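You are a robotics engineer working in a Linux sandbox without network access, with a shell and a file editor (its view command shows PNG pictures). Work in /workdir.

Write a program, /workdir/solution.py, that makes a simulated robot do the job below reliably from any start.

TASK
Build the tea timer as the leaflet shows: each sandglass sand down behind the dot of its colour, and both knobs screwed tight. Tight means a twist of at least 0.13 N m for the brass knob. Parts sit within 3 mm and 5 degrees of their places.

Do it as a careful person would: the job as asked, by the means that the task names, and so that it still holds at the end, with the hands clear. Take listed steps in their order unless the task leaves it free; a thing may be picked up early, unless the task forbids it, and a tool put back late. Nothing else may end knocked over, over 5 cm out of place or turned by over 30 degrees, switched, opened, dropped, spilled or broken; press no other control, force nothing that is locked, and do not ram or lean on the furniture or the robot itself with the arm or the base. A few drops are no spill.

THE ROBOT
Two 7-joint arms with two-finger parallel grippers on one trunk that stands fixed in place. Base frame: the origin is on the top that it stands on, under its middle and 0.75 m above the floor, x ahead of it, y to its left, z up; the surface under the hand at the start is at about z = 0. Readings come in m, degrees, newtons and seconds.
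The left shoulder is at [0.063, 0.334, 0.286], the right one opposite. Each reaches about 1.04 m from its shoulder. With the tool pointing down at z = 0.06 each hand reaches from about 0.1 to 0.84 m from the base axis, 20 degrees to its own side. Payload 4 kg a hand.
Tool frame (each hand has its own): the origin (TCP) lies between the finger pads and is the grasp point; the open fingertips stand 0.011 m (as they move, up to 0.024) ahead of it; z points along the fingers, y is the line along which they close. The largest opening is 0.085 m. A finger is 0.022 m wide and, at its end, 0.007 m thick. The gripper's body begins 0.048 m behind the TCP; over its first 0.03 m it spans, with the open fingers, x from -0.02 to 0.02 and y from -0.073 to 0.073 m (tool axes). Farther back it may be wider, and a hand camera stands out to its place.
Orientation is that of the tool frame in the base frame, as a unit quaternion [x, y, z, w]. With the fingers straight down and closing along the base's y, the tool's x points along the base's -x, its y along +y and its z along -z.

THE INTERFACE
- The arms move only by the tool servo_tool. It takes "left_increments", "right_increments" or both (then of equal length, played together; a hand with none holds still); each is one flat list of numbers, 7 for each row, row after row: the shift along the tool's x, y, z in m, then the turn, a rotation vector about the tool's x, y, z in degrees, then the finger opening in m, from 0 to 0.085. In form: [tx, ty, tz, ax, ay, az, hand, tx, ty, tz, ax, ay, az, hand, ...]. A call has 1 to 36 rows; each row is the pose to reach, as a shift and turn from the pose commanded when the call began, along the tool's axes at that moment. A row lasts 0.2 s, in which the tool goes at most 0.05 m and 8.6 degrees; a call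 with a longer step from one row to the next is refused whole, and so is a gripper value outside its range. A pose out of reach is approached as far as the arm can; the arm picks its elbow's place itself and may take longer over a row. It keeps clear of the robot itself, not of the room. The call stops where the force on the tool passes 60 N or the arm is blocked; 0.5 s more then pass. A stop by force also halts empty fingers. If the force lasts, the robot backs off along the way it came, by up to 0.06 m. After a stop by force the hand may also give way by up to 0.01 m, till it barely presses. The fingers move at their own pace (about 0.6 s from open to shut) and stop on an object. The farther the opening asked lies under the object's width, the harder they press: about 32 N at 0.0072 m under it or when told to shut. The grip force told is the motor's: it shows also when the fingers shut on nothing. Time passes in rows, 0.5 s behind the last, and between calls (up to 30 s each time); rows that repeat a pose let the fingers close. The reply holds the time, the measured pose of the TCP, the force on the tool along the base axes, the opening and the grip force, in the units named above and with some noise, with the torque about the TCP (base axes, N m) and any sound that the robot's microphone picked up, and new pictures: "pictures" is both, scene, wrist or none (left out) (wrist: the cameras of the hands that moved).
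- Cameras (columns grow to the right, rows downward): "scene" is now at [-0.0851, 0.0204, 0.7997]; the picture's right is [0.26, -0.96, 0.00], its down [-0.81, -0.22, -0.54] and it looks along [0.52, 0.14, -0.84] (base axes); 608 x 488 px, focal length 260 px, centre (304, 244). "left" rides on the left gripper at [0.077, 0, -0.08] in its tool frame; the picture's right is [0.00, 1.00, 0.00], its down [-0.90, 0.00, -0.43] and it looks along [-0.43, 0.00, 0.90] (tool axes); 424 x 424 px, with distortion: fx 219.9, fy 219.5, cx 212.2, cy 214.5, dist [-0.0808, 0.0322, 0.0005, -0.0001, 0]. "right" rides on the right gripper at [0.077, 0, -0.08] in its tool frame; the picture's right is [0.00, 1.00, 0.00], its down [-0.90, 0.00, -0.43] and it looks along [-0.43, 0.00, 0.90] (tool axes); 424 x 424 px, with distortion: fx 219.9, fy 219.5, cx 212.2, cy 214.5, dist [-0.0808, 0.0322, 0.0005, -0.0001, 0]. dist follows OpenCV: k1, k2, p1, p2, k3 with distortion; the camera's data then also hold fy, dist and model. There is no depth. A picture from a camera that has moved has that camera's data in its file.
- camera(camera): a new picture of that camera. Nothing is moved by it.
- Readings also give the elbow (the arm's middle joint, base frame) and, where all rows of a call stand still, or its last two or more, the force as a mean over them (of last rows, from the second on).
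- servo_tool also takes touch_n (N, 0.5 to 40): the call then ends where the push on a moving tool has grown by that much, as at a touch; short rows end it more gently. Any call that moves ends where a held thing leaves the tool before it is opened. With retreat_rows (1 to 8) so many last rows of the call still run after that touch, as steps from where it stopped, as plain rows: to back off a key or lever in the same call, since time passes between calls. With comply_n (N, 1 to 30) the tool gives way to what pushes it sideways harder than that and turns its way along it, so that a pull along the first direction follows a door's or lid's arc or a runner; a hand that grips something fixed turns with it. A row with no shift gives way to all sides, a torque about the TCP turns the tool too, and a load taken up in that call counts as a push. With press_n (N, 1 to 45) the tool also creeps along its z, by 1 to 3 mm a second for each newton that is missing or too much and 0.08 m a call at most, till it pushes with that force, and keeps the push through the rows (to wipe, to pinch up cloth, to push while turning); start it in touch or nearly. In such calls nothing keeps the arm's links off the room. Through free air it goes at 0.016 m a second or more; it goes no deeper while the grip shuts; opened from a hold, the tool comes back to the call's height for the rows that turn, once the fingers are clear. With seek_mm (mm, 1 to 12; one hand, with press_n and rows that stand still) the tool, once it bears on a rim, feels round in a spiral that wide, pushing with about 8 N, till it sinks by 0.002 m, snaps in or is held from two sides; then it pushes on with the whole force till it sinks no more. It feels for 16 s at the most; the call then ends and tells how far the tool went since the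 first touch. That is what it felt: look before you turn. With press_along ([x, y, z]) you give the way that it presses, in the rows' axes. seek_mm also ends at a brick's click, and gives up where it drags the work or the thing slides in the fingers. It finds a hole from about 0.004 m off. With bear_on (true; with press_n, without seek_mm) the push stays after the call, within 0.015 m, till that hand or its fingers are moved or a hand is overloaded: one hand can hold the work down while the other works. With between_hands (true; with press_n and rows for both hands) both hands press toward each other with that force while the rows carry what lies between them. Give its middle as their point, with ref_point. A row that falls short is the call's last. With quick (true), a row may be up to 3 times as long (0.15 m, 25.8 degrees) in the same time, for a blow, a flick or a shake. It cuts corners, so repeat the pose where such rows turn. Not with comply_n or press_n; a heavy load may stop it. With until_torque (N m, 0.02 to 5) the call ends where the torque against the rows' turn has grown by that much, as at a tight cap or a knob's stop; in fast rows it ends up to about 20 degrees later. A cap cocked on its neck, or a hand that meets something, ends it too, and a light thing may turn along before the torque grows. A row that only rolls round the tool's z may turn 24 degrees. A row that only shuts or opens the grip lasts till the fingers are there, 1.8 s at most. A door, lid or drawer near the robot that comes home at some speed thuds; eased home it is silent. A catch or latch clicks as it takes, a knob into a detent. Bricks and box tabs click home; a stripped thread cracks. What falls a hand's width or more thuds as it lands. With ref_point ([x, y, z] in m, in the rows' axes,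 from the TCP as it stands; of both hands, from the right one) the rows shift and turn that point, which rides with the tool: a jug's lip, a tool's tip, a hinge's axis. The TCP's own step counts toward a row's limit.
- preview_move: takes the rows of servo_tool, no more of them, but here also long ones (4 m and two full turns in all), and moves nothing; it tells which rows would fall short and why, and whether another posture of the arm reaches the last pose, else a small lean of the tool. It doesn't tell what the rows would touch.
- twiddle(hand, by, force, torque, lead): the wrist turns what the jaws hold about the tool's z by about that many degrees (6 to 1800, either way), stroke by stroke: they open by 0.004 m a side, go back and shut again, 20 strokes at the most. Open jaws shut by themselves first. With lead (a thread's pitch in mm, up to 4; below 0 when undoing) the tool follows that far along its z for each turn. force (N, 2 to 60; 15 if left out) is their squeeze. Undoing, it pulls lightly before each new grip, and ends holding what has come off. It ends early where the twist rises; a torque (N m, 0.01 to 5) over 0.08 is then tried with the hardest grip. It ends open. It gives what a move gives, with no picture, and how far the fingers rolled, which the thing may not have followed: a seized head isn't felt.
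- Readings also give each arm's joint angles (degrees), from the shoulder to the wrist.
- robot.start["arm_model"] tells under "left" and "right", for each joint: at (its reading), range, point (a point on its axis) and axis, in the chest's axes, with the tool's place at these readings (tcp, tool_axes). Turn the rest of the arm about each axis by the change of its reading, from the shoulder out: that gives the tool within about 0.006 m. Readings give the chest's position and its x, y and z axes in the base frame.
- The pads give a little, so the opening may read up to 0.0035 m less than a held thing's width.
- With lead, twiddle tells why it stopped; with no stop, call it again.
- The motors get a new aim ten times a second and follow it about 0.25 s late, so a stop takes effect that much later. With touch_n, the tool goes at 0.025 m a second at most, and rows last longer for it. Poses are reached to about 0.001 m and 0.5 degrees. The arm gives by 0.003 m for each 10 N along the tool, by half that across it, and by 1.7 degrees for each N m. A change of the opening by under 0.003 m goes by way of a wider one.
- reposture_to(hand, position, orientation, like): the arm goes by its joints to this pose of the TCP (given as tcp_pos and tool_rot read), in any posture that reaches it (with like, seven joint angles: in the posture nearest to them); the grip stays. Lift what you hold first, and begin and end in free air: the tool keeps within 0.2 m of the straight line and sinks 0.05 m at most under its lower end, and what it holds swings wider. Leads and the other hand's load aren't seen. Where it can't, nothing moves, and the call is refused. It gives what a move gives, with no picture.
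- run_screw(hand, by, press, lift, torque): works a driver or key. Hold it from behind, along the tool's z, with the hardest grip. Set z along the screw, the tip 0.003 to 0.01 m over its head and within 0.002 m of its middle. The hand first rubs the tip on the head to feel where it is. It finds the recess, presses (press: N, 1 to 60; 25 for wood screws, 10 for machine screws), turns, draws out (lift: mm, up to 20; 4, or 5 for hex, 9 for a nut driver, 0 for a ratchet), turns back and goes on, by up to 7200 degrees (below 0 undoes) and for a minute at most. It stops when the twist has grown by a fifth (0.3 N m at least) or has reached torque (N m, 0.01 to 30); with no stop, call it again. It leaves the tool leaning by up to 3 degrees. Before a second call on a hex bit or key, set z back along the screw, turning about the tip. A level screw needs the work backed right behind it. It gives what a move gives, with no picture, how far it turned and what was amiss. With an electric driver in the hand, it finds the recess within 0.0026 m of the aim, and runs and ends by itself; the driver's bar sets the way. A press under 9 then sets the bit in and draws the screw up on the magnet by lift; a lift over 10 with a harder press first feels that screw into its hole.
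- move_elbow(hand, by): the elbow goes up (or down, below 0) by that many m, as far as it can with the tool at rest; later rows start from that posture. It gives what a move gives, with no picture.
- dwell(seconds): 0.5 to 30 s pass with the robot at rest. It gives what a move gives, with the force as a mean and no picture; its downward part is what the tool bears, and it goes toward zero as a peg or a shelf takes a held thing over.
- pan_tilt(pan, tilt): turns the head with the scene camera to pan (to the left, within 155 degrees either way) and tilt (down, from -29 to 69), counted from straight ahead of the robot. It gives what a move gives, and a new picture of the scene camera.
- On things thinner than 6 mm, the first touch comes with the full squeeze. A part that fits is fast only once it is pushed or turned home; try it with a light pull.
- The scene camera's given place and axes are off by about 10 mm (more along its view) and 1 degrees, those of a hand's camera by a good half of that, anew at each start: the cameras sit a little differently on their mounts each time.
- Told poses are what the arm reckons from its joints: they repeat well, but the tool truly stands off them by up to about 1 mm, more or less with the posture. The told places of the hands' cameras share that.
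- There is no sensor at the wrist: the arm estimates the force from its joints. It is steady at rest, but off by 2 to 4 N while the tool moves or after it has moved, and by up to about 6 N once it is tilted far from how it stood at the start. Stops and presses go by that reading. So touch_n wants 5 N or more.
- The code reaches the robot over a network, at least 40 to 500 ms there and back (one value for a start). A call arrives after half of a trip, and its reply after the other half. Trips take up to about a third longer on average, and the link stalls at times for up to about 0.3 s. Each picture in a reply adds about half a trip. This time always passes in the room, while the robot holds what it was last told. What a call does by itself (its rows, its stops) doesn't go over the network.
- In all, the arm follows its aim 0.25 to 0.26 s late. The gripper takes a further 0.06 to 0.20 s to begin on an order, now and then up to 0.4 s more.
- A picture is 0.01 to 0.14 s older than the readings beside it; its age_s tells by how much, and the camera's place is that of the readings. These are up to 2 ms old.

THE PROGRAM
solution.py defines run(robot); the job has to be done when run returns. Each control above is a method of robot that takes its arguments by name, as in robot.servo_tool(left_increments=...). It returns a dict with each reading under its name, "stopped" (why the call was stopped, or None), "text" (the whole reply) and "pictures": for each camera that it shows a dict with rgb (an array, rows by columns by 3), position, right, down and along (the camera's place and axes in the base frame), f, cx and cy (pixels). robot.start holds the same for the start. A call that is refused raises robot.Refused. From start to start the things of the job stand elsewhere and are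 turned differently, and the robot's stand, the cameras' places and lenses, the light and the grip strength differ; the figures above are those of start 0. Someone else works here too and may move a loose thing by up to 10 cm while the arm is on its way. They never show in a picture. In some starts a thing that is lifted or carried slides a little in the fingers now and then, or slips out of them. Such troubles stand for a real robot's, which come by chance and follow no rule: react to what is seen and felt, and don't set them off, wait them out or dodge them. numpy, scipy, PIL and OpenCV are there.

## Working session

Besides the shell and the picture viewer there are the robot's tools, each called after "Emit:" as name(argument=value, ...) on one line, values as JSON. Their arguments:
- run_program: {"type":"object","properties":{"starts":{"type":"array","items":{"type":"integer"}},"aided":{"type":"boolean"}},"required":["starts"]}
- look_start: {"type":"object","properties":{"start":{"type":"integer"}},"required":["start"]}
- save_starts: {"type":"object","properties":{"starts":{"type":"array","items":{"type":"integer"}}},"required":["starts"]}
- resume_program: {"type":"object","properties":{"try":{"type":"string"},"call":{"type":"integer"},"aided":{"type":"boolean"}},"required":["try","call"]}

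Start 0 reads:
time_s: 0.0
left_tcp_pos: [0.5142, 0.3568, 0.2671]
left_tool_rot: [0.001, 1.0, 0.0, 0.0]
left_ft_force: [0.0, 0.0, 0.0]
left_wrist_torque: [0.0, 0.0, 0.0]
left_opening: 0.0852
left_grip_force: 0.0
left_joint angles: [37.1, 32.5, 66.8, 88.2, -30.1, 79.4, -147.9]
left_elbow: [0.2501, 0.198, 0.638]
right_tcp_pos: [0.3715, -0.0585, 0.2536]
right_tool_rot: [0.001, 1.0, -0.001, -0.001]
right_ft_force: [0.0, 0.0, 0.0]
right_wrist_torque: [0.0, 0.0, 0.0]
right_opening: 0.0852
right_grip_force: 0.1
right_joint angles: [35.6, 17.6, -7.2, 95.8, 2.4, 66.9, 136.6]
right_elbow: [0.1659, -0.2611, 0.687]
chest position: [-0.0001, -0.0001, 0.2858]
chest axes: [[1.0, -0.0002, 0.0], [0.0002, 1.0, 0.0], [0.0, 0.0, 1.0]]
head pan, tilt: [15.2, 57.4]
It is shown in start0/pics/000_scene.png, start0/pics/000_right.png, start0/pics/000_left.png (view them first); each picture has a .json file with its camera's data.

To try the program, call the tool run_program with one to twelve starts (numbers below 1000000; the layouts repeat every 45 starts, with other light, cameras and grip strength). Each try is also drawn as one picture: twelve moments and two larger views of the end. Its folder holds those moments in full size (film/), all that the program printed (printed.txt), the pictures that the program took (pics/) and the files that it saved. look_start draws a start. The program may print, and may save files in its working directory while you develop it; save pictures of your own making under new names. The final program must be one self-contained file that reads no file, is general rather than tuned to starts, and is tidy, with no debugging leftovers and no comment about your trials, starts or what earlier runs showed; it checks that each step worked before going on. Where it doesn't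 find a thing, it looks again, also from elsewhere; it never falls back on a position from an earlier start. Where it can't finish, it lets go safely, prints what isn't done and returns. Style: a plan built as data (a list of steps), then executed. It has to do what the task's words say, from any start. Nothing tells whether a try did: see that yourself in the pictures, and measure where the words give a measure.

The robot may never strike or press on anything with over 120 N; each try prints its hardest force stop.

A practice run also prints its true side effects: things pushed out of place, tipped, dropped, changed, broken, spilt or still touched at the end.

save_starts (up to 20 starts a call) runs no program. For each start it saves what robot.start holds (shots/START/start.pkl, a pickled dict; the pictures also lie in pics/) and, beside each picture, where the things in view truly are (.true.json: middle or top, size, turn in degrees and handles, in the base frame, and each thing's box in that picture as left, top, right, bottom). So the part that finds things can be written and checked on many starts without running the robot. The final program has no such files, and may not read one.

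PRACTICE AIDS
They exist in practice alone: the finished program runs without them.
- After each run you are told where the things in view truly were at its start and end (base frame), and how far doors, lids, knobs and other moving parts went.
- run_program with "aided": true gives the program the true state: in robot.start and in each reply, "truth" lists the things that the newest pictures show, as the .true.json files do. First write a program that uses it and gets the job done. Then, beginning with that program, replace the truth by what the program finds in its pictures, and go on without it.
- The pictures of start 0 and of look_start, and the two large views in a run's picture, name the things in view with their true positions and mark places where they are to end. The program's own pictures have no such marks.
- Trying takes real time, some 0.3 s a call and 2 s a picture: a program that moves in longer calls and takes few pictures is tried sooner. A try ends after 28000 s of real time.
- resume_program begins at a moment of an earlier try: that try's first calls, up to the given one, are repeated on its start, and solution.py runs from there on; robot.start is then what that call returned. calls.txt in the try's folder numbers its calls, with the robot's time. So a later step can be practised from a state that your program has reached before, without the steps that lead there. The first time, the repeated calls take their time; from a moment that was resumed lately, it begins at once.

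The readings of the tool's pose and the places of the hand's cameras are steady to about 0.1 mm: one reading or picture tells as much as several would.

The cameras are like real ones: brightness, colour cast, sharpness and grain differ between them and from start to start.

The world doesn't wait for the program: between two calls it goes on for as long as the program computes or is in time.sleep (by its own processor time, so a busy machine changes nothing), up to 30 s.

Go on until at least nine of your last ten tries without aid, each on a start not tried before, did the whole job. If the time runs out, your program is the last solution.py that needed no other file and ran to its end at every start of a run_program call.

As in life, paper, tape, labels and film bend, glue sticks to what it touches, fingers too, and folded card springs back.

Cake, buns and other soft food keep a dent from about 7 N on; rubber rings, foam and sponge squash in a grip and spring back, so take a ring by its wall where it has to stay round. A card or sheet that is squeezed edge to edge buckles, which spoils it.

```bash
cd /workdir; ls -laR . | head -50; cat start0/pics/*.json; nproc; free -g; python3 -V; pip list 2>/dev/null
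```

```text
.:
total 16
drwxr-xr-x  4 agent agent 4096 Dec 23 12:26 .
drwxr-xr-x 22 root  root  4096 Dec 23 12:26 ..
drwxr-xr-x  2 agent agent 4096 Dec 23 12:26 pics
drwxr-xr-x  3 agent agent 4096 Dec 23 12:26 start0

./pics:
total 8
drwxr-xr-x 2 agent agent 4096 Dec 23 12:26 .
drwxr-xr-x 4 agent agent 4096 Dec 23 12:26 ..

./start0:
total 12
drwxr-xr-x 3 agent agent 4096 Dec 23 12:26 .
drwxr-xr-x 4 agent agent 4096 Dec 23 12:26 ..
drwxr-xr-x 2 agent agent 4096 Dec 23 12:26 pics

./start0/pics:
total 864
drwxr-xr-x 2 agent agent   4096 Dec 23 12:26 .
drwxr-xr-x 3 agent agent   4096 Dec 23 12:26 ..
-rw-r--r-- 1 agent agent    274 Jan  1  1970 000_left.json
-rw-r--r-- 1 agent agent 219723 Jan  1  1970 000_left.png
-rw-r--r-- 1 agent agent    277 Jan  1  1970 000_right.json
-rw-r--r-- 1 agent agent 246852 Jan  1  1970 000_right.png
-rw-r--r-- 1 agent agent    199 Jan  1  1970 000_scene.json
-rw-r--r-- 1 agent agent 391060 Jan  1  1970 000_scene.png
{"position": [0.4378, 0.3567, 0.3473], "right": [0.0009, 1.0, 0.0011], "down": [0.9028, -0.0012, 0.4301], "along": [0.4301, 0.0007, -0.9028], "f": 219.9, "cx": 212.2, "cy": 214.5, "fy": 219.5, "dist": [-0.0808, 0.0322, 0.0005, -0.0001, 0], "model": "radial", "age_s": 0.025}{"position": [0.2941, -0.0581, 0.3325], "right": [0.0016, 1.0, -0.0018], "down": [0.9035, -0.0007, 0.4286], "along": [0.4286, -0.0023, -0.9035], "f": 219.9, "cx": 212.2, "cy": 214.5, "fy": 219.5, "dist": [-0.0808, 0.0322, 0.0005, -0.0001, 0], "model": "radial", "age_s": 0.045}{"position": [-0.0851, 0.0204, 0.7997], "right": [0.2628, -0.9649, 0.0], "down": [-0.8132, -0.2215, -0.5381], "along": [0.5192, 0.1414, -0.8429], "f": 260.5, "cx": 304.0, "cy": 244.0, "age_s": 0.036}2
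               total        used        free      shared  buff/cache   available
Mem:               3           0           3           0           0           3
Swap:              0           0           0
Python 3.13.15
```

View /workdir/start0/pics/000_scene.png

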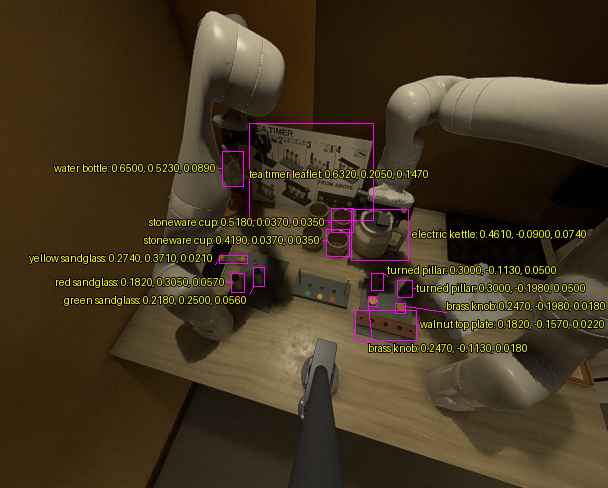

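View /workdir/start0/pics/000_right.png

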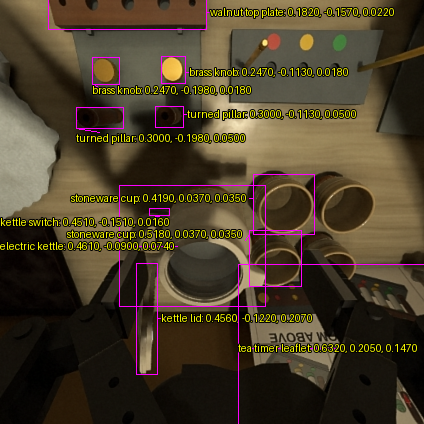

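View /workdir/start0/pics/000_left.png

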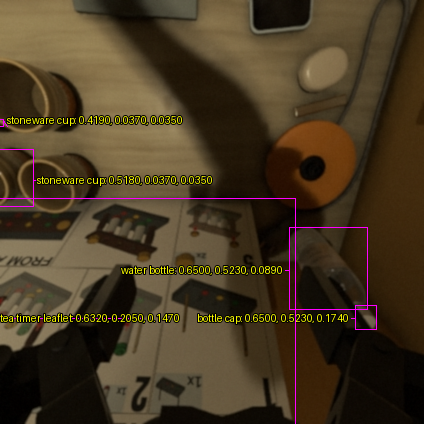

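Emit:
save_starts(starts=[0,1,2,3,4,5,6,7,8,9,10,11,12,13,14,15,16,17,18,19])

```text
shots/0: start.pkl, pics/000_scene.true.json, pics/000_right.true.json, pics/000_left.true.json
shots/1: start.pkl, pics/000_scene.true.json, pics/000_right.true.json, pics/000_left.true.json
shots/2: start.pkl, pics/000_scene.true.json, pics/000_right.true.json, pics/000_left.true.json
shots/3: start.pkl, pics/000_scene.true.json, pics/000_right.true.json, pics/000_left.true.json
shots/4: start.pkl, pics/000_scene.true.json, pics/000_right.true.json, pics/000_left.true.json
shots/5: start.pkl, pics/000_scene.true.json, pics/000_right.true.json, pics/000_left.true.json
shots/6: start.pkl, pics/000_scene.true.json, pics/000_right.true.json, pics/000_left.true.json
shots/7: start.pkl, pics/000_scene.true.json, pics/000_right.true.json, pics/000_left.true.json
shots/8: start.pkl, pics/000_scene.true.json, pics/000_right.true.json, pics/000_left.true.json
shots/9: start.pkl, pics/000_scene.true.json, pics/000_right.true.json, pics/000_left.true.json
shots/10: start.pkl, pics/000_scene.true.json, pics/000_right.true.json, pics/000_left.true.json
shots/11: start.pkl, pics/000_scene.true.json, pics/000_right.true.json, pics/000_left.true.json
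shots/12: start.pkl, pics/000_scene.true.json, pics/000_right.true.json, pics/000_left.true.json
shots/13: start.pkl, pics/000_scene.true.json, pics/000_right.true.json, pics/000_left.true.json
shots/14: start.pkl, pics/000_scene.true.json, pics/000_right.true.json, pics/000_left.true.json
shots/15: start.pkl, pics/000_scene.true.json, pics/000_right.true.json, pics/000_left.true.json
shots/16: start.pkl, pics/000_scene.true.json, pics/000_right.true.json, pics/000_left.true.json
shots/17: start.pkl, pics/000_scene.true.json, pics/000_right.true.json, pics/000_left.true.json
shots/18: start.pkl, pics/000_scene.true.json, pics/000_right.true.json, pics/000_left.true.json
shots/19: start.pkl, pics/000_scene.true.json, pics/000_right.true.json, pics/000_left.true.json
```

Emit:
look_start(start=1)

```text
time_s: 0.0
left_tcp_pos: [0.5179, 0.4321, 0.3031]
left_tool_rot: [0.0, 1.0, -0.001, 0.001]
left_ft_force: [0.0, 0.0, 0.0]
left_wrist_torque: [0.0, 0.0, 0.0]
left_opening: 0.0851
left_grip_force: 0.0
left_joint angles: [25.5, 32.2, 66.1, 80.5, -29.4, 85.9, -140.8]
left_elbow: [0.2711, 0.24, 0.6389]
right_tcp_pos: [0.4578, -0.0425, 0.2531]
right_tool_rot: [0.0, 1.0, 0.0, 0.0]
right_ft_force: [0.0, 0.0, 0.0]
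right_wrist_torque: [0.0, 0.0, 0.0]
right_opening: 0.0851
right_grip_force: 0.2
right_joint angles: [24.2, 28.6, -18.5, 80.4, 9.2, 72.4, 136.6]
right_elbow: [0.244, -0.2531, 0.6562]
chest position: [-0.0001, 0.0, 0.2859]
chest axes: [[1.0, -0.0002, 0.0], [0.0002, 1.0, 0.0], [0.0, 0.0, 1.0]]
head pan, tilt: [7.5, 60.9]
pictures: runs/002_start1/pics/000_scene.png, runs/002_start1/pics/000_right.png, runs/002_start1/pics/000_left.png
```

```bash
cd /workdir; ls shots/0 shots/0/pics; for f in shots/0/pics/*.true.json; do echo $f; cat $f; echo; done; python3 -c "
import pickle
d=pickle.load(open('shots/0/start.pkl','rb'))
for k,v in d.items():
    if k!='pictures': print(k,':',v)
for k,v in d['pictures'].items(): print(k,{a:(b if a!='rgb' else b.shape) for a,b in v.items()})
"; python3 -c "import numpy,scipy,cv2,PIL;print(numpy.__version__,scipy.__version__,cv2.__version__,PIL.__version__)"; python3 -c "import matplotlib"
```

```text
shots/0:
pics
start.pkl

shots/0/pics:
000_left.json
000_left.png
000_left.true.json
000_right.json
000_right.png
000_right.true.json
000_scene.json
000_scene.png
000_scene.true.json
shots/0/pics/000_left.true.json
{"time_s": 0.0, "things": [{"name": "red sandglass", "centre": [0.182, 0.305, 0.057], "size": [0.024, 0.024, 0.096], "yaw": -93.0, "tilt": 0, "foot_top_z": [0.009, 0.105]}, {"name": "green sandglass", "centre": [0.218, 0.25, 0.056], "size": [0.024, 0.024, 0.096], "yaw": 29.0, "tilt": 0, "foot_top_z": [0.008, 0.104]}, {"name": "yellow sandglass", "centre": [0.274, 0.371, 0.021], "size": [0.024, 0.024, 0.096], "yaw": 12.0, "tilt": 88, "foot_top_z": [0.006, 0.036]}, {"name": "turned pillar", "centre": [0.3, -0.113, 0.05], "size": [0.02, 0.02, 0.085], "yaw": -90.0, "tilt": 0, "foot_top_z": [0.008, 0.093]}, {"name": "turned pillar", "centre":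 [0.3, -0.198, 0.05], "size": [0.02, 0.02, 0.085], "yaw": -90.0, "tilt": 0, "foot_top_z": [0.008, 0.093]}, {"name": "walnut top plate", "centre": [0.182, -0.157, 0.022], "size": [0.174, 0.04, 0.011], "yaw": -90.0, "tilt": 0, "foot_top_z": [0.016, 0.027]}, {"name": "brass knob", "centre": [0.247, -0.113, 0.018], "size": [0.027, 0.027, 0.019], "yaw": 180.0, "tilt": 0, "foot_top_z": [0.008, 0.027]}, {"name": "brass knob", "centre": [0.247, -0.198, 0.018], "size": [0.027, 0.027, 0.019], "yaw": 180.0, "tilt": 0, "foot_top_z": [0.008, 0.027]}, {"name": "kettle lid", "centre": [0.456, -0.122, 0.207], "handles": [[0.449, -0.125, 0.213]], "moves": "turns", "axis": [0.99, -0.16, 0.0], "pivot": [0.454, -0.134, 0.148], "now": 80.0, "shut_open": [0.0, 80.0]}, {"name": "electric kettle", "centre": [0.461, -0.09, 0.074], "size": [0.172, 0.124, 0.147], "yaw": -99.0, "tilt": 0, "foot_top_z": [0.0, 0.147], "handles": [[0.449, -0.167, 0.088]]}, {"name": "bottle cap", "centre": [0.65, 0.523, 0.174], "size": [0.031, 0.031, 0.014], "yaw": -52.0, "tilt": 0, "foot_top_z": [0.167, 0.182], "box": [355, 305, 376, 329]}, {"name": "stoneware cup", "centre": [0.419, 0.037, 0.035], "size": [0.075, 0.077, 0.071], "yaw": 111.0, "tilt": 0, "foot_top_z": [0.0, 0.071], "box": [-4, 119, 3, 126]}, {"name": "tea timer leaflet", "centre": [0.632, 0.205, 0.147], "size": [0.42, 0.126, 0.293], "yaw": -90.0, "tilt": 0, "foot_top_z": [0.0, 0.293], "box": [-10, 198, 295, 437]}, {"name": "kettle switch", "centre": [0.451, -0.151, 0.016], "handles": [[0.449, -0.162, 0.019]], "moves": "turns", "axis": [0.99, -0.16, 0.0], "pivot": [0.455, -0.127, 0.016], "now": 0.0, "shut_open": [0.0, 14.0]}, {"name": "stoneware cup", "centre": [0.518, 0.037, 0.035], "size": [0.075, 0.077, 0.071], "yaw": -23.0, "tilt": 0, "foot_top_z":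 [0.0, 0.071], "box": [-4, 149, 33, 206]}, {"name": "water bottle", "centre": [0.65, 0.523, 0.089], "size": [0.058, 0.058, 0.178], "yaw": -52.0, "tilt": 0, "foot_top_z": [0.0, 0.178], "box": [289, 227, 367, 309]}]}
shots/0/pics/000_right.true.json
{"time_s": 0.0, "things": [{"name": "red sandglass", "centre": [0.182, 0.305, 0.057], "size": [0.024, 0.024, 0.096], "yaw": -93.0, "tilt": 0, "foot_top_z": [0.009, 0.105]}, {"name": "green sandglass", "centre": [0.218, 0.25, 0.056], "size": [0.024, 0.024, 0.096], "yaw": 29.0, "tilt": 0, "foot_top_z": [0.008, 0.104]}, {"name": "yellow sandglass", "centre": [0.274, 0.371, 0.021], "size": [0.024, 0.024, 0.096], "yaw": 12.0, "tilt": 88, "foot_top_z": [0.006, 0.036]}, {"name": "turned pillar", "centre": [0.3, -0.113, 0.05], "size": [0.02, 0.02, 0.085], "yaw": -90.0, "tilt": 0, "foot_top_z": [0.008, 0.093], "box": [155, 106, 183, 127]}, {"name": "turned pillar", "centre": [0.3, -0.198, 0.05], "size": [0.02, 0.02, 0.085], "yaw": -90.0, "tilt": 0, "foot_top_z": [0.008, 0.093], "box": [76, 107, 123, 128]}, {"name": "walnut top plate", "centre": [0.182, -0.157, 0.022], "size": [0.174, 0.04, 0.011], "yaw": -90.0, "tilt": 0, "foot_top_z": [0.016, 0.027], "box": [48, -2, 206, 29]}, {"name": "brass knob", "centre": [0.247, -0.113, 0.018], "size": [0.027, 0.027, 0.019], "yaw": 180.0, "tilt": 0, "foot_top_z": [0.008, 0.027], "box": [161, 56, 185, 83]}, {"name": "brass knob", "centre": [0.247, -0.198, 0.018], "size": [0.027, 0.027, 0.019], "yaw": 180.0, "tilt": 0, "foot_top_z": [0.008, 0.027], "box": [92, 57, 119, 84]}, {"name": "kettle lid", "centre": [0.456, -0.122, 0.207], "handles": [[0.449, -0.125, 0.213]], "moves": "turns", "axis": [0.99, -0.16, 0.0], "pivot": [0.454, -0.134, 0.148], "now": 80.0, "shut_open": [0.0, 80.0], "box": [136, 263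, 157, 374]}, {"name": "electric kettle", "centre": [0.461, -0.09, 0.074], "size": [0.172, 0.124, 0.147], "yaw": -99.0, "tilt": 0, "foot_top_z": [0.0, 0.147], "handles": [[0.449, -0.167, 0.088]], "box": [119, 185, 265, 306]}, {"name": "bottle cap", "centre": [0.65, 0.523, 0.174], "size": [0.031, 0.031, 0.014], "yaw": -52.0, "tilt": 0, "foot_top_z": [0.167, 0.182]}, {"name": "stoneware cup", "centre": [0.419, 0.037, 0.035], "size": [0.075, 0.077, 0.071], "yaw": 111.0, "tilt": 0, "foot_top_z": [0.0, 0.071], "box": [253, 174, 314, 234]}, {"name": "tea timer leaflet", "centre": [0.632, 0.205, 0.147], "size": [0.42, 0.126, 0.293], "yaw": -90.0, "tilt": 0, "foot_top_z": [0.0, 0.293], "box": [238, 264, 434, 436]}, {"name": "kettle switch", "centre": [0.451, -0.151, 0.016], "handles": [[0.449, -0.162, 0.019]], "moves": "turns", "axis": [0.99, -0.16, 0.0], "pivot": [0.455, -0.127, 0.016], "now": 0.0, "shut_open": [0.0, 14.0], "box": [149, 208, 169, 215]}, {"name": "stoneware cup", "centre": [0.518, 0.037, 0.035], "size": [0.075, 0.077, 0.071], "yaw": -23.0, "tilt": 0, "foot_top_z": [0.0, 0.071], "box": [249, 230, 301, 286]}, {"name": "water bottle", "centre": [0.65, 0.523, 0.089], "size": [0.058, 0.058, 0.178], "yaw": -52.0, "tilt": 0, "foot_top_z": [0.0, 0.178]}]}
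shots/0/pics/000_scene.true.json
{"time_s": 0.0, "things": [{"name": "red sandglass", "centre": [0.182, 0.305, 0.057], "size": [0.024, 0.024, 0.096], "yaw": -93.0, "tilt": 0, "foot_top_z": [0.009, 0.105], "box": [231, 273, 244, 292]}, {"name": "green sandglass", "centre": [0.218, 0.25, 0.056], "size": [0.024, 0.024, 0.096], "yaw": 29.0, "tilt": 0, "foot_top_z": [0.008, 0.104], "box": [253, 267, 264, 286]}, {"name": "yellow sandglass", "centre": [0.274, 0.371, 0.021], "size": [0.024, 0.024, 0.096], "yaw": 12.0, "tilt": 88, "foot_top_z": [0.006, 0.036], "box": [219, 255, 247, 263]}, {"name": "turned pillar", "centre": [0.3, -0.113, 0.05], "size": [0.02, 0.02, 0.085], "yaw": -90.0, "tilt": 0, "foot_top_z": [0.008, 0.093], "box": [371, 273, 383, 290]}, {"name": "turned pillar", "centre": [0.3, -0.198, 0.05], "size": [0.02, 0.02, 0.085], "yaw": -90.0, "tilt": 0, "foot_top_z": [0.008, 0.093], "box": [397, 280, 412, 297]}, {"name": "walnut top plate", "centre": [0.182, -0.157, 0.022], "size": [0.174, 0.04, 0.011], "yaw": -90.0, "tilt": 0, "foot_top_z": [0.016, 0.027], "box": [355, 310, 416, 340]}, {"name": "brass knob", "centre": [0.247, -0.113, 0.018], "size": [0.027, 0.027, 0.019], "yaw": 180.0, "tilt": 0, "foot_top_z": [0.008, 0.027], "box": [368, 296, 377, 306]}, {"name": "brass knob", "centre": [0.247, -0.198, 0.018], "size": [0.027, 0.027, 0.019], "yaw": 180.0, "tilt": 0, "foot_top_z": [0.008, 0.027], "box": [395, 303, 405, 313]}, {"name": "kettle lid", "centre": [0.456, -0.122, 0.207], "handles": [[0.449, -0.125, 0.213]], "moves": "turns", "axis": [0.99, -0.16, 0.0], "pivot": [0.454, -0.134, 0.148], "now": 80.0, "shut_open": [0.0, 80.0]}, {"name": "electric kettle", "centre": [0.461, -0.09, 0.074], "size": [0.172, 0.124, 0.147], "yaw": -99.0, "tilt": 0, "foot_top_z": [0.0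, 0.147], "handles": [[0.449, -0.167, 0.088]], "box": [351, 209, 408, 260]}, {"name": "bottle cap", "centre": [0.65, 0.523, 0.174], "size": [0.031, 0.031, 0.014], "yaw": -52.0, "tilt": 0, "foot_top_z": [0.167, 0.182]}, {"name": "stoneware cup", "centre": [0.419, 0.037, 0.035], "size": [0.075, 0.077, 0.071], "yaw": 111.0, "tilt": 0, "foot_top_z": [0.0, 0.071], "box": [326, 229, 349, 256]}, {"name": "tea timer leaflet", "centre": [0.632, 0.205, 0.147], "size": [0.42, 0.126, 0.293], "yaw": -90.0, "tilt": 0, "foot_top_z": [0.0, 0.293], "box": [249, 123, 373, 220]}, {"name": "kettle switch", "centre": [0.451, -0.151, 0.016], "handles": [[0.449, -0.162, 0.019]], "moves": "turns", "axis": [0.99, -0.16, 0.0], "pivot": [0.455, -0.127, 0.016], "now": 0.0, "shut_open": [0.0, 14.0]}, {"name": "stoneware cup", "centre": [0.518, 0.037, 0.035], "size": [0.075, 0.077, 0.071], "yaw": -23.0, "tilt": 0, "foot_top_z": [0.0, 0.071], "box": [331, 208, 353, 232]}, {"name": "water bottle", "centre": [0.65, 0.523, 0.089], "size": [0.058, 0.058, 0.178], "yaw": -52.0, "tilt": 0, "foot_top_z": [0.0, 0.178], "box": [222, 151, 243, 186]}]}
stopped : None
text : time_s: 0.0
left_tcp_pos: [0.5142, 0.3568, 0.2671]
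left_tool_rot: [0.001, 1.0, 0.0, 0.0]
left_ft_force: [0.0, 0.0, 0.0]
left_wrist_torque: [0.0, 0.0, 0.0]
left_opening: 0.0852
left_grip_force: 0.0
left_joint angles: [37.1, 32.5, 66.8, 88.2, -30.1, 79.4, -147.9]
left_elbow: [0.2501, 0.198, 0.638]
right_tcp_pos: [0.3715, -0.0585, 0.2536]
right_tool_rot: [0.001, 1.0, -0.001, -0.001]
right_ft_force: [0.0, 0.0, 0.0]
right_wrist_torque: [0.0, 0.0, 0.0]
right_opening: 0.0852
right_grip_force: 0.1
right_joint angles: [35.6, 17.6, -7.2, 95.8, 2.4, 66.9, 136.6]
right_elbow: [0.1659, -0.2611, 0.687]
chest position: [-0.0001, -0.0001, 0.2858]
chest axes: [[1.0, -0.0002, 0.0], [0.0002, 1.0, 0.0], [0.0, 0.0, 1.0]]
head pan, tilt: [15.2, 57.4]
time_s : 0.0
left_tcp_pos : [0.5142, 0.3568, 0.2671]
left_tool_rot : [0.001, 1.0, 0.0, 0.0]
left_ft_force : [0.0, 0.0, 0.0]
left_wrist_torque : [0.0, 0.0, 0.0]
left_opening : 0.0852
left_grip_force : 0.0
left_joint angles : [37.1, 32.5, 66.8, 88.2, -30.1, 79.4, -147.9]
left_elbow : [0.2501, 0.198, 0.638]
right_tcp_pos : [0.3715, -0.0585, 0.2536]
right_tool_rot : [0.001, 1.0, -0.001, -0.001]
right_ft_force : [0.0, 0.0, 0.0]
right_wrist_torque : [0.0, 0.0, 0.0]
right_opening : 0.0852
right_grip_force : 0.1
right_joint angles : [35.6, 17.6, -7.2, 95.8, 2.4, 66.9, 136.6]
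right_elbow : [0.1659, -0.2611, 0.687]
chest position : [-0.0001, -0.0001, 0.2858]
chest axes : [[1.0, -0.0002, 0.0], [0.0002, 1.0, 0.0], [0.0, 0.0, 1.0]]
head pan, tilt : [15.2, 57.4]
arm_model : {'left': {'at': [37.14, 32.46, 66.81, 88.16, -30.09, 79.37, -147.93], 'range': [[-175.0, 175.0], [-126.0, 126.0], [-175.0, 175.0], [2.0, 145.0], [-175.0, 175.0], [-117.0, 117.0], [-175.0, 175.0]], 'point': [[0.06, 0.33, -0.1283], [0.0632, 0.3343, 0.0], [0.1571, 0.2712, 0.1775], [0.2495, 0.198, 0.3519], [0.4256, 0.3017, 0.3104], [0.514, 0.3568, 0.2909], [0.5141, 0.3568, 0.1234]], 'axis': [[0.0, 0.0, -1.0], [0.6038, 0.7971, 0.0], [0.4279, -0.3241, 0.8437], [-0.3804, 0.7822, 0.4934], [0.8332, 0.5213, -0.1841], [-0.5303, 0.8478, 0.0007], [0.0, 0.0008, -1.0]], 'slides': [False, False, False, False, False, False, False], 'tcp': [0.5141, 0.3569, -0.0186], 'tool_axes': [[-1.0, 0.0008, 0.0], [0.0008, 1.0, 0.0008], [0.0, 0.0008, -1.0]]}, 'right': {'at': [35.55, 17.63, -7.15, 95.76, 2.37, 66.9, 136.6], 'range': [[-175.0, 175.0], [-126.0, 126.0], [-175.0, 175.0], [2.0, 145.0], [-175.0, 175.0], [-117.0, 117.0], [-175.0, 175.0]], 'point': [[0.06, -0.33, -0.1283], [0.0631, -0.3344, 0.0], [0.1187, -0.3025, 0.2005], [0.1662, -0.2608, 0.4013], [0.3013, -0.1247, 0.3193], [0.372, -0.0578, 0.2775], [0.3716, -0.058, 0.11]], 'axis': [[0.0, 0.0, 1.0], [-0.5814, 0.8136, 0.0], [-0.2464, -0.1761, -0.953], [-0.6734, 0.7383, 0.0377], [-0.6687, -0.6301, 0.3946], [-0.6859, 0.7277, -0.0003], [0.0017, 0.002, 1.0]], 'slides': [False, False, False, False, False, False, False], 'tcp': [0.3714, -0.0583, -0.032], 'tool_axes': [[-1.0, 0.0016, 0.0017], [0.0016, 1.0, -0.002], [-0.0017, -0.002, -1.0]]}}
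scene {'position': array([-0.0851,  0.0204,  0.7997]), 'right': array([ 0.2628, -0.9649,  0.    ]), 'down': array([-0.8132, -0.2215, -0.5381]), 'along': array([ 0.5192,  0.1414, -0.8429]), 'f': 260.5, 'cx': 304.0, 'cy': 244.0, 'age_s': 0.036, 'rgb': (488, 608, 3)}
right {'position': array([ 0.2941, -0.0581,  0.3325]), 'right': array([ 0.0016,  1.    , -0.0018]), 'down': array([ 9.035e-01, -7.000e-04,  4.286e-01]), 'along': array([ 0.4286, -0.0023, -0.9035]), 'f': 219.9, 'cx': 212.2, 'cy': 214.5, 'fy': 219.5, 'dist': array([-0.0808,  0.0322,  0.0005, -0.0001,  0.    ]), 'model': 'radial', 'age_s': 0.045, 'rgb': (424, 424, 3)}
left {'position': array([0.4378, 0.3567, 0.3473]), 'right': array([9.0e-04, 1.0e+00, 1.1e-03]), 'down': array([ 0.9028, -0.0012,  0.4301]), 'along': array([ 4.301e-01,  7.000e-04, -9.028e-01]), 'f': 219.9, 'cx': 212.2, 'cy': 214.5, 'fy': 219.5, 'dist': array([-0.0808,  0.0322,  0.0005, -0.0001,  0.    ]), 'model': 'radial', 'age_s': 0.025, 'rgb': (424, 424, 3)}
2.3.5 1.16.1 4.12.0 12.3.0Traceback (most recent call last):
  File "<string>", line 1, in <module>
    import matplotlib
ModuleNotFoundError: No module named 'matplotlib'
```

View /workdir/runs/002_start1/pics/000_scene.png

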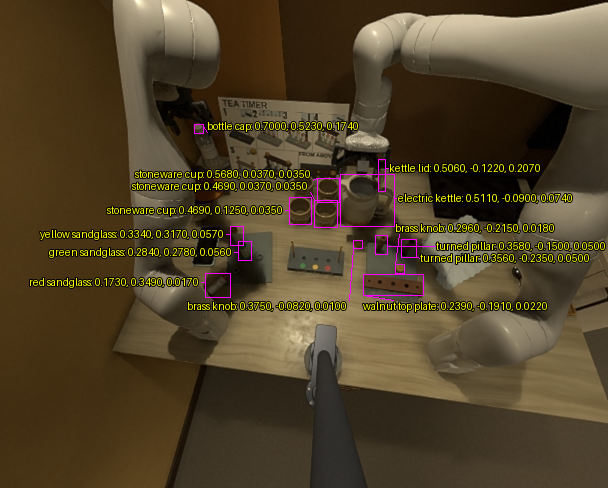

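Emit:
save_starts(starts=[20,21,22,23,24,25,26,27,28,29,30,31,32,33,34,35,36,37,38,39])

```text
shots/20: start.pkl, pics/000_scene.true.json, pics/000_right.true.json, pics/000_left.true.json
shots/21: start.pkl, pics/000_scene.true.json, pics/000_right.true.json, pics/000_left.true.json
shots/22: start.pkl, pics/000_scene.true.json, pics/000_right.true.json, pics/000_left.true.json
shots/23: start.pkl, pics/000_scene.true.json, pics/000_right.true.json, pics/000_left.true.json
shots/24: start.pkl, pics/000_scene.true.json, pics/000_right.true.json, pics/000_left.true.json
shots/25: start.pkl, pics/000_scene.true.json, pics/000_right.true.json, pics/000_left.true.json
shots/26: start.pkl, pics/000_scene.true.json, pics/000_right.true.json, pics/000_left.true.json
shots/27: start.pkl, pics/000_scene.true.json, pics/000_right.true.json, pics/000_left.true.json
shots/28: start.pkl, pics/000_scene.true.json, pics/000_right.true.json, pics/000_left.true.json
shots/29: start.pkl, pics/000_scene.true.json, pics/000_right.true.json, pics/000_left.true.json
shots/30: start.pkl, pics/000_scene.true.json, pics/000_right.true.json, pics/000_left.true.json
shots/31: start.pkl, pics/000_scene.true.json, pics/000_right.true.json, pics/000_left.true.json
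shots/32: start.pkl, pics/000_scene.true.json, pics/000_right.true.json, pics/000_left.true.json
shots/33: start.pkl, pics/000_scene.true.json, pics/000_right.true.json, pics/000_left.true.json
shots/34: start.pkl, pics/000_scene.true.json, pics/000_right.true.json, pics/000_left.true.json
shots/35: start.pkl, pics/000_scene.true.json, pics/000_right.true.json, pics/000_left.true.json
shots/36: start.pkl, pics/000_scene.true.json, pics/000_right.true.json, pics/000_left.true.json
shots/37: start.pkl, pics/000_scene.true.json, pics/000_right.true.json, pics/000_left.true.json
shots/38: start.pkl, pics/000_scene.true.json, pics/000_right.true.json, pics/000_left.true.json
shots/39: start.pkl, pics/000_scene.true.json, pics/000_right.true.json, pics/000_left.true.json
```

Emit:
save_starts(starts=[40,41,42,43,44,45,46])

```text
shots/40: start.pkl, pics/000_scene.true.json, pics/000_right.true.json, pics/000_left.true.json
shots/41: start.pkl, pics/000_scene.true.json, pics/000_right.true.json, pics/000_left.true.json
shots/42: start.pkl, pics/000_scene.true.json, pics/000_right.true.json, pics/000_left.true.json
shots/43: start.pkl, pics/000_scene.true.json, pics/000_right.true.json, pics/000_left.true.json
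shots/44: start.pkl, pics/000_scene.true.json, pics/000_right.true.json, pics/000_left.true.json
shots/45: start.pkl, pics/000_scene.true.json, pics/000_right.true.json, pics/000_left.true.json
shots/46: start.pkl, pics/000_scene.true.json, pics/000_right.true.json, pics/000_left.true.json
```

```bash
cd /workdir; cat > tab.py <<'E'
import json,pickle,sys
for s in range(47):
    t=json.load(open(f'shots/{s}/pics/000_scene.true.json'))['things']
    d=pickle.load(open(f'shots/{s}/start.pkl','rb'))
    o=[]
    for x in t:
        n=x['name']
        if any(k in n for k in('sandglass','pillar','plate','knob')):
            c=x['centre']; o.append(f"{n.split()[0][:2]}({c[0]*1000:.0f},{c[1]*1000:.0f},{c[2]*1000:.0f}|{x['yaw']:.0f},{x['tilt']})")
    print(s,' '.join(o))
E
python3 tab.py
```

```text
0 re(182,305,57|-93,0) gr(218,250,56|29,0) ye(274,371,21|12,88) tu(300,-113,50|-90,0) tu(300,-198,50|-90,0) wa(182,-157,22|-90,0) br(247,-113,18|180,0) br(247,-198,18|180,0)
1 re(173,349,17|-108,96) gr(284,278,56|109,0) ye(334,317,57|-79,0) tu(358,-150,50|-92,0) tu(356,-235,50|-92,0) wa(239,-191,22|-92,0) br(375,-82,10|81,0) br(296,-215,18|74,0)
2 re(248,267,57|-91,0) gr(282,137,48|-14,0) ye(334,245,56|145,0) tu(362,-157,50|-85,0) tu(369,-242,50|-85,0) wa(248,-212,22|-85,0) br(300,-154,18|-180,0) br(308,-235,18|-141,0) pi(301,-207,12|-85,0)
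3 re(198,404,22|-179,90) gr(239,240,57|-90,0) ye(269,336,56|-50,0) tu(321,-125,50|-87,0) tu(326,-210,50|-87,0) wa(205,-177,22|-87,0) br(254,-107,18|134,0) br(274,-251,18|47,0)
4 re(268,369,57|-89,0) gr(312,226,48|-179,0) ye(373,365,57|-89,0) tu(336,-90,50|-95,0) tu(329,-174,50|-95,0) wa(215,-125,22|-95,0) br(283,-29,14|-4,90) br(281,-132,18|138,0)
5 re(265,337,22|-25,90) gr(283,247,56|37,0) ye(311,290,56|6,0) tu(334,-208,50|-100,0) tu(319,-291,50|-100,0) wa(210,-231,22|-100,0) br(274,-182,18|-154,0) br(267,-282,18|170,0)
6 re(261,344,56|-168,0) gr(274,222,48|24,0) ye(351,343,56|48,0) tu(306,-67,50|-94,0) tu(300,-151,50|-94,0) wa(185,-103,22|-94,0) br(253,-63,18|176,0) br(230,-185,18|-117,0)
7 re(170,229,56|43,0) gr(236,180,57|-87,0) ye(292,253,57|-87,0) tu(304,-210,50|-90,0) tu(304,-295,50|-90,0) wa(186,-255,22|-90,0) br(251,-210,18|180,0) br(234,-290,18|88,0)
8 re(332,376,57|-89,0) gr(378,302,57|-89,0) ye(409,384,56|-167,0) tu(337,-95,50|-92,0) tu(334,-180,50|-92,0) wa(218,-136,22|-92,0) br(384,-18,10|-179,0) br(281,-178,18|178,0) sa(383,337,8|-89,0)
9 re(320,274,21|-42,89) gr(327,167,56|-109,0) ye(352,212,56|-15,0) tu(341,-257,50|-110,0) tu(311,-337,50|-110,0) wa(215,-258,22|-110,0) br(295,-214,18|-6,0) br(279,-275,18|161,0) pi(264,-276,12|-110,0)
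10 re(258,272,57|-92,0) gr(257,125,48|-96,0) ye(344,295,56|-137,0) tu(364,-198,50|-90,0) tu(364,-283,50|-90,0) wa(246,-244,22|-90,0) br(329,-134,10|119,0) br(311,-284,18|-180,0)
11 re(251,230,20|78,90) gr(233,178,57|-81,0) ye(282,257,57|-81,0) tu(338,-206,50|-89,0) tu(339,-291,50|-89,0) wa(220,-253,22|-89,0) br(345,-135,10|-30,0) br(277,-266,18|-163,0)
12 re(164,282,57|-90,0) gr(209,207,57|-90,0) ye(269,276,57|-90,0) tu(324,-204,50|-94,0) tu(318,-288,50|-94,0) wa(203,-240,22|-94,0) br(271,-200,18|176,0) br(251,-318,18|134,0)
13 re(273,199,56|16,0) gr(279,126,57|-101,0) ye(335,208,56|126,0) tu(352,-212,50|-91,0) tu(350,-297,50|-91,0) wa(233,-255,22|-91,0) br(293,-224,18|-114,0) br(304,-320,18|-110,0) pi(286,-255,12|-91,0)
14 re(211,232,57|-89,0) gr(253,197,56|15,0) ye(316,228,57|-89,0) tu(364,-210,50|-117,0) tu(325,-286,50|-117,0) wa(238,-197,22|-117,0) br(334,-178,18|14,0) br(262,-277,18|126,0) pi(285,-221,12|-117,0)
15 re(257,237,56|-163,0) gr(210,115,48|-52,0) ye(315,219,25|145,83) tu(342,-199,50|-105,0) tu(320,-281,50|-105,0) wa(216,-212,22|-105,0) br(291,-185,18|165,0) br(278,-242,18|144,0)
16 re(268,272,57|-86,0) gr(288,130,48|-154,0) ye(346,256,56|-117,0) tu(367,-187,50|-90,0) tu(367,-272,50|-90,0) wa(249,-232,22|-90,0) br(376,-28,10|-62,0) br(303,-239,18|69,0)
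17 re(199,179,56|-42,0) gr(260,14,27|153,68) ye(284,170,57|-86,0) tu(289,-278,50|-77,0) tu(308,-361,50|-77,0) wa(184,-348,22|-77,0) br(238,-290,18|-167,0) br(260,-411,18|-87,0)
18 re(214,308,57|-97,0) gr(229,201,56|-57,0) ye(307,315,56|-170,0) tu(345,-117,50|-84,0) tu(354,-202,50|-84,0) wa(232,-174,22|-84,0) br(292,-123,18|-174,0) br(301,-207,18|-174,0)
19 re(292,322,12|-84,90) gr(351,220,20|-98,90) ye(334,259,57|-95,0) tu(360,-191,50|-89,0) tu(362,-276,50|-89,0) wa(243,-239,22|-89,0) br(210,-62,10|55,0) br(309,-277,18|-179,0)
20 re(216,385,56|-80,0) gr(236,230,48|141,0) ye(296,461,22|2,90) tu(289,-104,50|-91,0) tu(288,-189,50|-91,0) wa(170,-147,22|-91,0) br(236,-103,18|179,0) br(235,-188,18|179,0)
21 re(238,229,56|-100,0) gr(352,163,20|86,90) ye(324,261,57|-80,0) tu(357,-187,50|-85,0) tu(364,-272,50|-85,0) wa(243,-243,22|-85,0) br(317,-210,18|161,0) br(327,-332,13|-175,90) pi(296,-238,12|-85,0)
22 re(168,326,12|-134,90) gr(166,202,20|65,90) ye(298,240,57|-91,0) tu(307,-180,50|-90,0) tu(307,-265,50|-90,0) wa(189,-226,22|-90,0) br(235,-152,18|-88,0) br(252,-317,10|-14,6)
23 re(186,276,57|-96,0) gr(266,118,48|10,0) ye(290,260,57|-96,0) tu(308,-168,50|-80,0) tu(323,-251,50|-80,0) wa(199,-232,22|-80,0) br(256,-177,18|-170,0) br(252,-227,18|99,0)
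24 re(317,375,57|-89,0) gr(373,208,12|-1,90) ye(398,387,56|9,0) tu(377,-102,50|-93,0) tu(373,-187,50|-93,0) wa(257,-141,22|-93,0) br(324,-30,10|34,0) br(316,-212,18|-22,0)
25 re(271,202,19|58,100) gr(314,50,56|31,0) ye(303,125,20|122,90) tu(382,-302,50|-91,0) tu(380,-387,50|-91,0) wa(263,-345,22|-91,0) br(308,-247,10|14,0) br(327,-386,18|179,0)
26 re(227,272,57|-89,0) gr(263,115,26|-55,69) ye(332,269,57|-89,0) tu(370,-185,50|-86,0) tu(376,-270,50|-86,0) wa(256,-240,22|-86,0) br(306,-157,18|-140,0) br(334,-332,13|1,90)
27 re(266,263,57|-91,0) gr(318,236,56|12,0) ye(371,257,57|-91,0) tu(335,-174,50|-84,0) tu(344,-258,50|-84,0) wa(223,-231,22|-84,0) br(282,-179,18|-174,0) br(278,-293,18|16,0)
28 re(234,232,56|53,0) gr(299,135,48|-128,0) ye(330,255,56|150,0) tu(339,-165,50|-97,0) tu(329,-249,50|-97,0) wa(216,-196,22|-97,0) br(286,-159,18|173,0) br(254,-276,18|79,0)
29 re(286,282,57|-91,0) gr(329,206,57|-91,0) ye(391,275,57|-91,0) tu(356,-200,50|-89,0) tu(357,-285,50|-89,0) wa(239,-247,22|-89,0) br(303,-201,18|-179,0) br(300,-266,18|-143,0)
30 re(295,331,20|58,90) gr(248,259,56|-87,0) ye(333,340,57|-103,0) tu(364,-67,50|-84,0) tu(373,-152,50|-84,0) wa(252,-124,22|-84,0) br(313,-43,18|-178,0) br(320,-157,18|-174,0)
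31 re(242,278,57|-88,0) gr(375,30,48|-180,0) ye(347,276,57|-88,0) tu(385,-181,50|-90,0) tu(386,-266,50|-90,0) wa(268,-227,22|-90,0) br(337,-130,13|-180,90) br(325,-291,18|-27,0) sa(293,240,8|-88,0)
32 re(208,326,57|-88,0) gr(327,172,48|-22,0) ye(313,324,57|-88,0) tu(333,-130,50|-103,0) tu(313,-213,50|-103,0) wa(208,-147,22|-103,0) br(282,-118,18|167,0) br(279,-168,18|-89,0)
33 re(198,251,56|41,0) gr(246,126,28|133,78) ye(315,261,57|-96,0) tu(338,-155,50|-91,0) tu(336,-240,50|-91,0) wa(219,-198,22|-91,0) br(285,-154,18|179,0) br(287,-275,18|96,0)
34 re(251,319,57|-91,0) gr(375,126,48|-62,0) ye(362,341,56|-20,0) tu(338,-167,50|-91,0) tu(337,-252,50|-91,0) wa(219,-210,22|-91,0) br(390,-61,10|-32,0) br(284,-251,18|179,0) sa(300,278,8|-91,0)
35 re(256,320,56|-125,0) gr(276,237,57|-92,0) ye(339,305,57|-92,0) tu(377,-158,50|-100,0) tu(361,-241,50|-100,0) wa(252,-181,22|-100,0) br(322,-118,18|156,0) br(309,-232,18|170,0) sa(283,272,8|-92,0)
36 re(255,265,57|-90,0) gr(224,137,48|-180,0) ye(360,260,57|-90,0) tu(389,-208,50|-92,0) tu(386,-293,50|-92,0) wa(270,-250,22|-92,0) br(378,-122,10|117,0) br(333,-254,18|40,0)
37 re(151,161,20|-31,90) gr(227,143,57|-99,0) ye(266,136,20|152,90) tu(296,-257,50|-89,0) tu(297,-342,50|-89,0) wa(178,-304,22|-89,0) br(276,-179,10|-80,0) br(233,-305,18|-73,0)
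38 re(256,175,20|-151,90) gr(297,255,20|-7,90) ye(323,266,57|-73,0) tu(345,-180,50|-103,0) tu(325,-263,50|-103,0) wa(220,-197,22|-103,0) br(293,-168,18|167,0) br(277,-289,18|-76,0)
39 re(211,161,56|-37,0) gr(171,45,17|-28,97) ye(305,172,57|-92,0) tu(368,-308,50|-107,0) tu(344,-389,50|-107,0) wa(242,-317,22|-107,0) br(307,-289,18|97,0) br(310,-342,18|-122,0) pi(293,-332,12|-107,0)
40 re(243,221,57|-88,0) gr(367,62,12|-169,90) ye(342,244,56|98,0) tu(315,-256,50|-94,0) tu(310,-341,50|-94,0) wa(194,-293,22|-94,0) br(277,-178,10|-129,0) br(257,-337,18|176,0) sa(294,182,8|-88,0)
41 re(263,265,57|-86,0) gr(295,216,56|-19,0) ye(368,268,57|-86,0) tu(377,-207,50|-100,0) tu(362,-290,50|-100,0) wa(253,-229,22|-100,0) br(327,-143,13|163,90) br(320,-205,18|48,0) sa(316,229,8|-86,0)
42 re(218,196,57|-84,0) gr(280,99,56|-136,0) ye(290,228,56|31,0) tu(370,-255,50|-94,0) tu(365,-339,50|-94,0) wa(249,-292,22|-94,0) br(317,-251,18|176,0) br(312,-336,18|176,0) pi(302,-295,12|-94,0)
43 re(233,220,57|-85,0) gr(289,188,56|-19,0) ye(338,224,57|-85,0) tu(367,-257,50|-88,0) tu(369,-342,50|-88,0) wa(250,-305,22|-88,0) br(314,-259,18|-178,0) br(323,-326,18|132,0)
44 re(181,155,57|-85,0) gr(216,111,56|109,0) ye(241,104,25|-2,82) tu(324,-274,50|-82,0) tu(335,-359,50|-82,0) wa(213,-336,22|-82,0) br(259,-285,18|-85,0) br(288,-387,18|-16,0)
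45 re(182,305,57|-93,0) gr(218,250,56|29,0) ye(274,371,21|12,88) tu(300,-113,50|-90,0) tu(300,-198,50|-90,0) wa(182,-157,22|-90,0) br(247,-113,18|180,0) br(247,-198,18|180,0)
46 re(173,349,17|-108,96) gr(284,278,56|109,0) ye(334,317,57|-79,0) tu(358,-150,50|-92,0) tu(356,-235,50|-92,0) wa(239,-191,22|-92,0) br(375,-82,10|81,0) br(296,-215,18|74,0) sa(287,272,8|-79,0)
```

```bash
cd /workdir; mkdir -p v; cat > mont.py <<'E'
import pickle,sys,cv2,numpy as np
ss=list(map(int,sys.argv[2:]))
ims=[]
for s in ss:
    d=pickle.load(open(f'shots/{s}/start.pkl','rb'))
    im=d['pictures']['scene']['rgb'][...,::-1]
    c=cv2.resize(im[170:370,170:490],None,fx=2.4,fy=2.4,interpolation=cv2.INTER_CUBIC)
    c=(255*(c/255.)**0.65).astype(np.uint8)
    cv2.putText(c,str(s),(5,25),0,0.9,(255,255,255),2)
    ims.append(c)
while len(ims)%2: ims.append(ims[0]*0)
cv2.imwrite(sys.argv[1],np.vstack([np.hstack(ims[i:i+2]) for i in range(0,len(ims),2)]))
E
python3 mont.py v/m0.png 0 1 2 3 4 5; python3 mont.py v/m1.png 15 17 25 26 33 39; python3 - <<'E'
import json,collections
c=collections.Counter()
for s in range(45):
    for x in json.load(open(f'/workdir/shots/{s}/pics/000_scene.true.json'))['things']:
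        c[x['name']]+=1
        if x['name'][:2] in('sa','pi') : print(s,x)
print(c)
E
```

```text
2 {'name': 'pillar board', 'centre': [0.301, -0.207, 0.012], 'size': [0.16, 0.19, 0.024], 'yaw': -85.0, 'tilt': 0, 'foot_top_z': [0.0, 0.024], 'box': [340, 284, 407, 348]}
8 {'name': 'sandglass board', 'centre': [0.383, 0.337, 0.008], 'size': [0.15, 0.19, 0.015], 'yaw': -89.0, 'tilt': 0, 'foot_top_z': [0.0, 0.015], 'box': [219, 197, 273, 246]}
9 {'name': 'pillar board', 'centre': [0.264, -0.276, 0.012], 'size': [0.16, 0.19, 0.024], 'yaw': -110.0, 'tilt': 0, 'foot_top_z': [0.0, 0.024], 'box': [355, 186, 421, 257]}
13 {'name': 'pillar board', 'centre': [0.286, -0.255, 0.012], 'size': [0.16, 0.19, 0.024], 'yaw': -91.0, 'tilt': 0, 'foot_top_z': [0.0, 0.024], 'box': [372, 209, 428, 270]}
14 {'name': 'pillar board', 'centre': [0.285, -0.221, 0.012], 'size': [0.16, 0.19, 0.024], 'yaw': -117.0, 'tilt': 0, 'foot_top_z': [0.0, 0.024], 'box': [315, 224, 383, 295]}
21 {'name': 'pillar board', 'centre': [0.296, -0.238, 0.012], 'size': [0.16, 0.19, 0.024], 'yaw': -85.0, 'tilt': 0, 'foot_top_z': [0.0, 0.024], 'box': [361, 248, 432, 314]}
31 {'name': 'sandglass board', 'centre': [0.293, 0.24, 0.008], 'size': [0.15, 0.19, 0.015], 'yaw': -88.0, 'tilt': 0, 'foot_top_z': [0.0, 0.015], 'box': [226, 217, 281, 270]}
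34 {'name': 'sandglass board', 'centre': [0.3, 0.278, 0.008], 'size': [0.15, 0.19, 0.015], 'yaw': -91.0, 'tilt': 0, 'foot_top_z': [0.0, 0.015], 'box': [198, 221, 254, 275]}
35 {'name': 'sandglass board', 'centre': [0.283, 0.272, 0.008], 'size': [0.15, 0.19, 0.015], 'yaw': -92.0, 'tilt': 0, 'foot_top_z': [0.0, 0.015], 'box': [184, 249, 236, 303]}
39 {'name': 'pillar board', 'centre': [0.293, -0.332, 0.012], 'size': [0.16, 0.19, 0.024], 'yaw': -107.0, 'tilt': 0, 'foot_top_z': [0.0, 0.024], 'box': [329, 198, 388, 253]}
40 {'name': 'sandglass board', 'centre': [0.294, 0.182, 0.008], 'size': [0.15, 0.19, 0.015], 'yaw': -88.0, 'tilt': 0, 'foot_top_z': [0.0, 0.015], 'box': [166, 206, 234, 283]}
41 {'name': 'sandglass board', 'centre': [0.316, 0.229, 0.008], 'size': [0.15, 0.19, 0.015], 'yaw': -86.0, 'tilt': 0, 'foot_top_z': [0.0, 0.015], 'box': [169, 196, 229, 266]}
42 {'name': 'pillar board', 'centre': [0.302, -0.295, 0.012], 'size': [0.16, 0.19, 0.024], 'yaw': -94.0, 'tilt': 0, 'foot_top_z': [0.0, 0.024], 'box': [324, 214, 379, 265]}
Counter({'stoneware cup': 109, 'turned pillar': 90, 'brass knob': 90, 'red sandglass': 45, 'green sandglass': 45, 'yellow sandglass': 45, 'walnut top plate': 45, 'kettle lid': 45, 'electric kettle': 41, 'kettle lid button': 41, 'tea timer leaflet': 33, 'kettle switch': 28, 'earbud case lid': 12, 'bottle cap': 9, 'pillar board': 7, 'slate timer foot': 6, 'sandglass board': 6, 'kettle base': 5, 'lipstick': 5, 'water bottle': 4, 'mobile phone': 3, 'earbud case': 3, 'kettle plug': 2, 'kettle cord': 1})
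```

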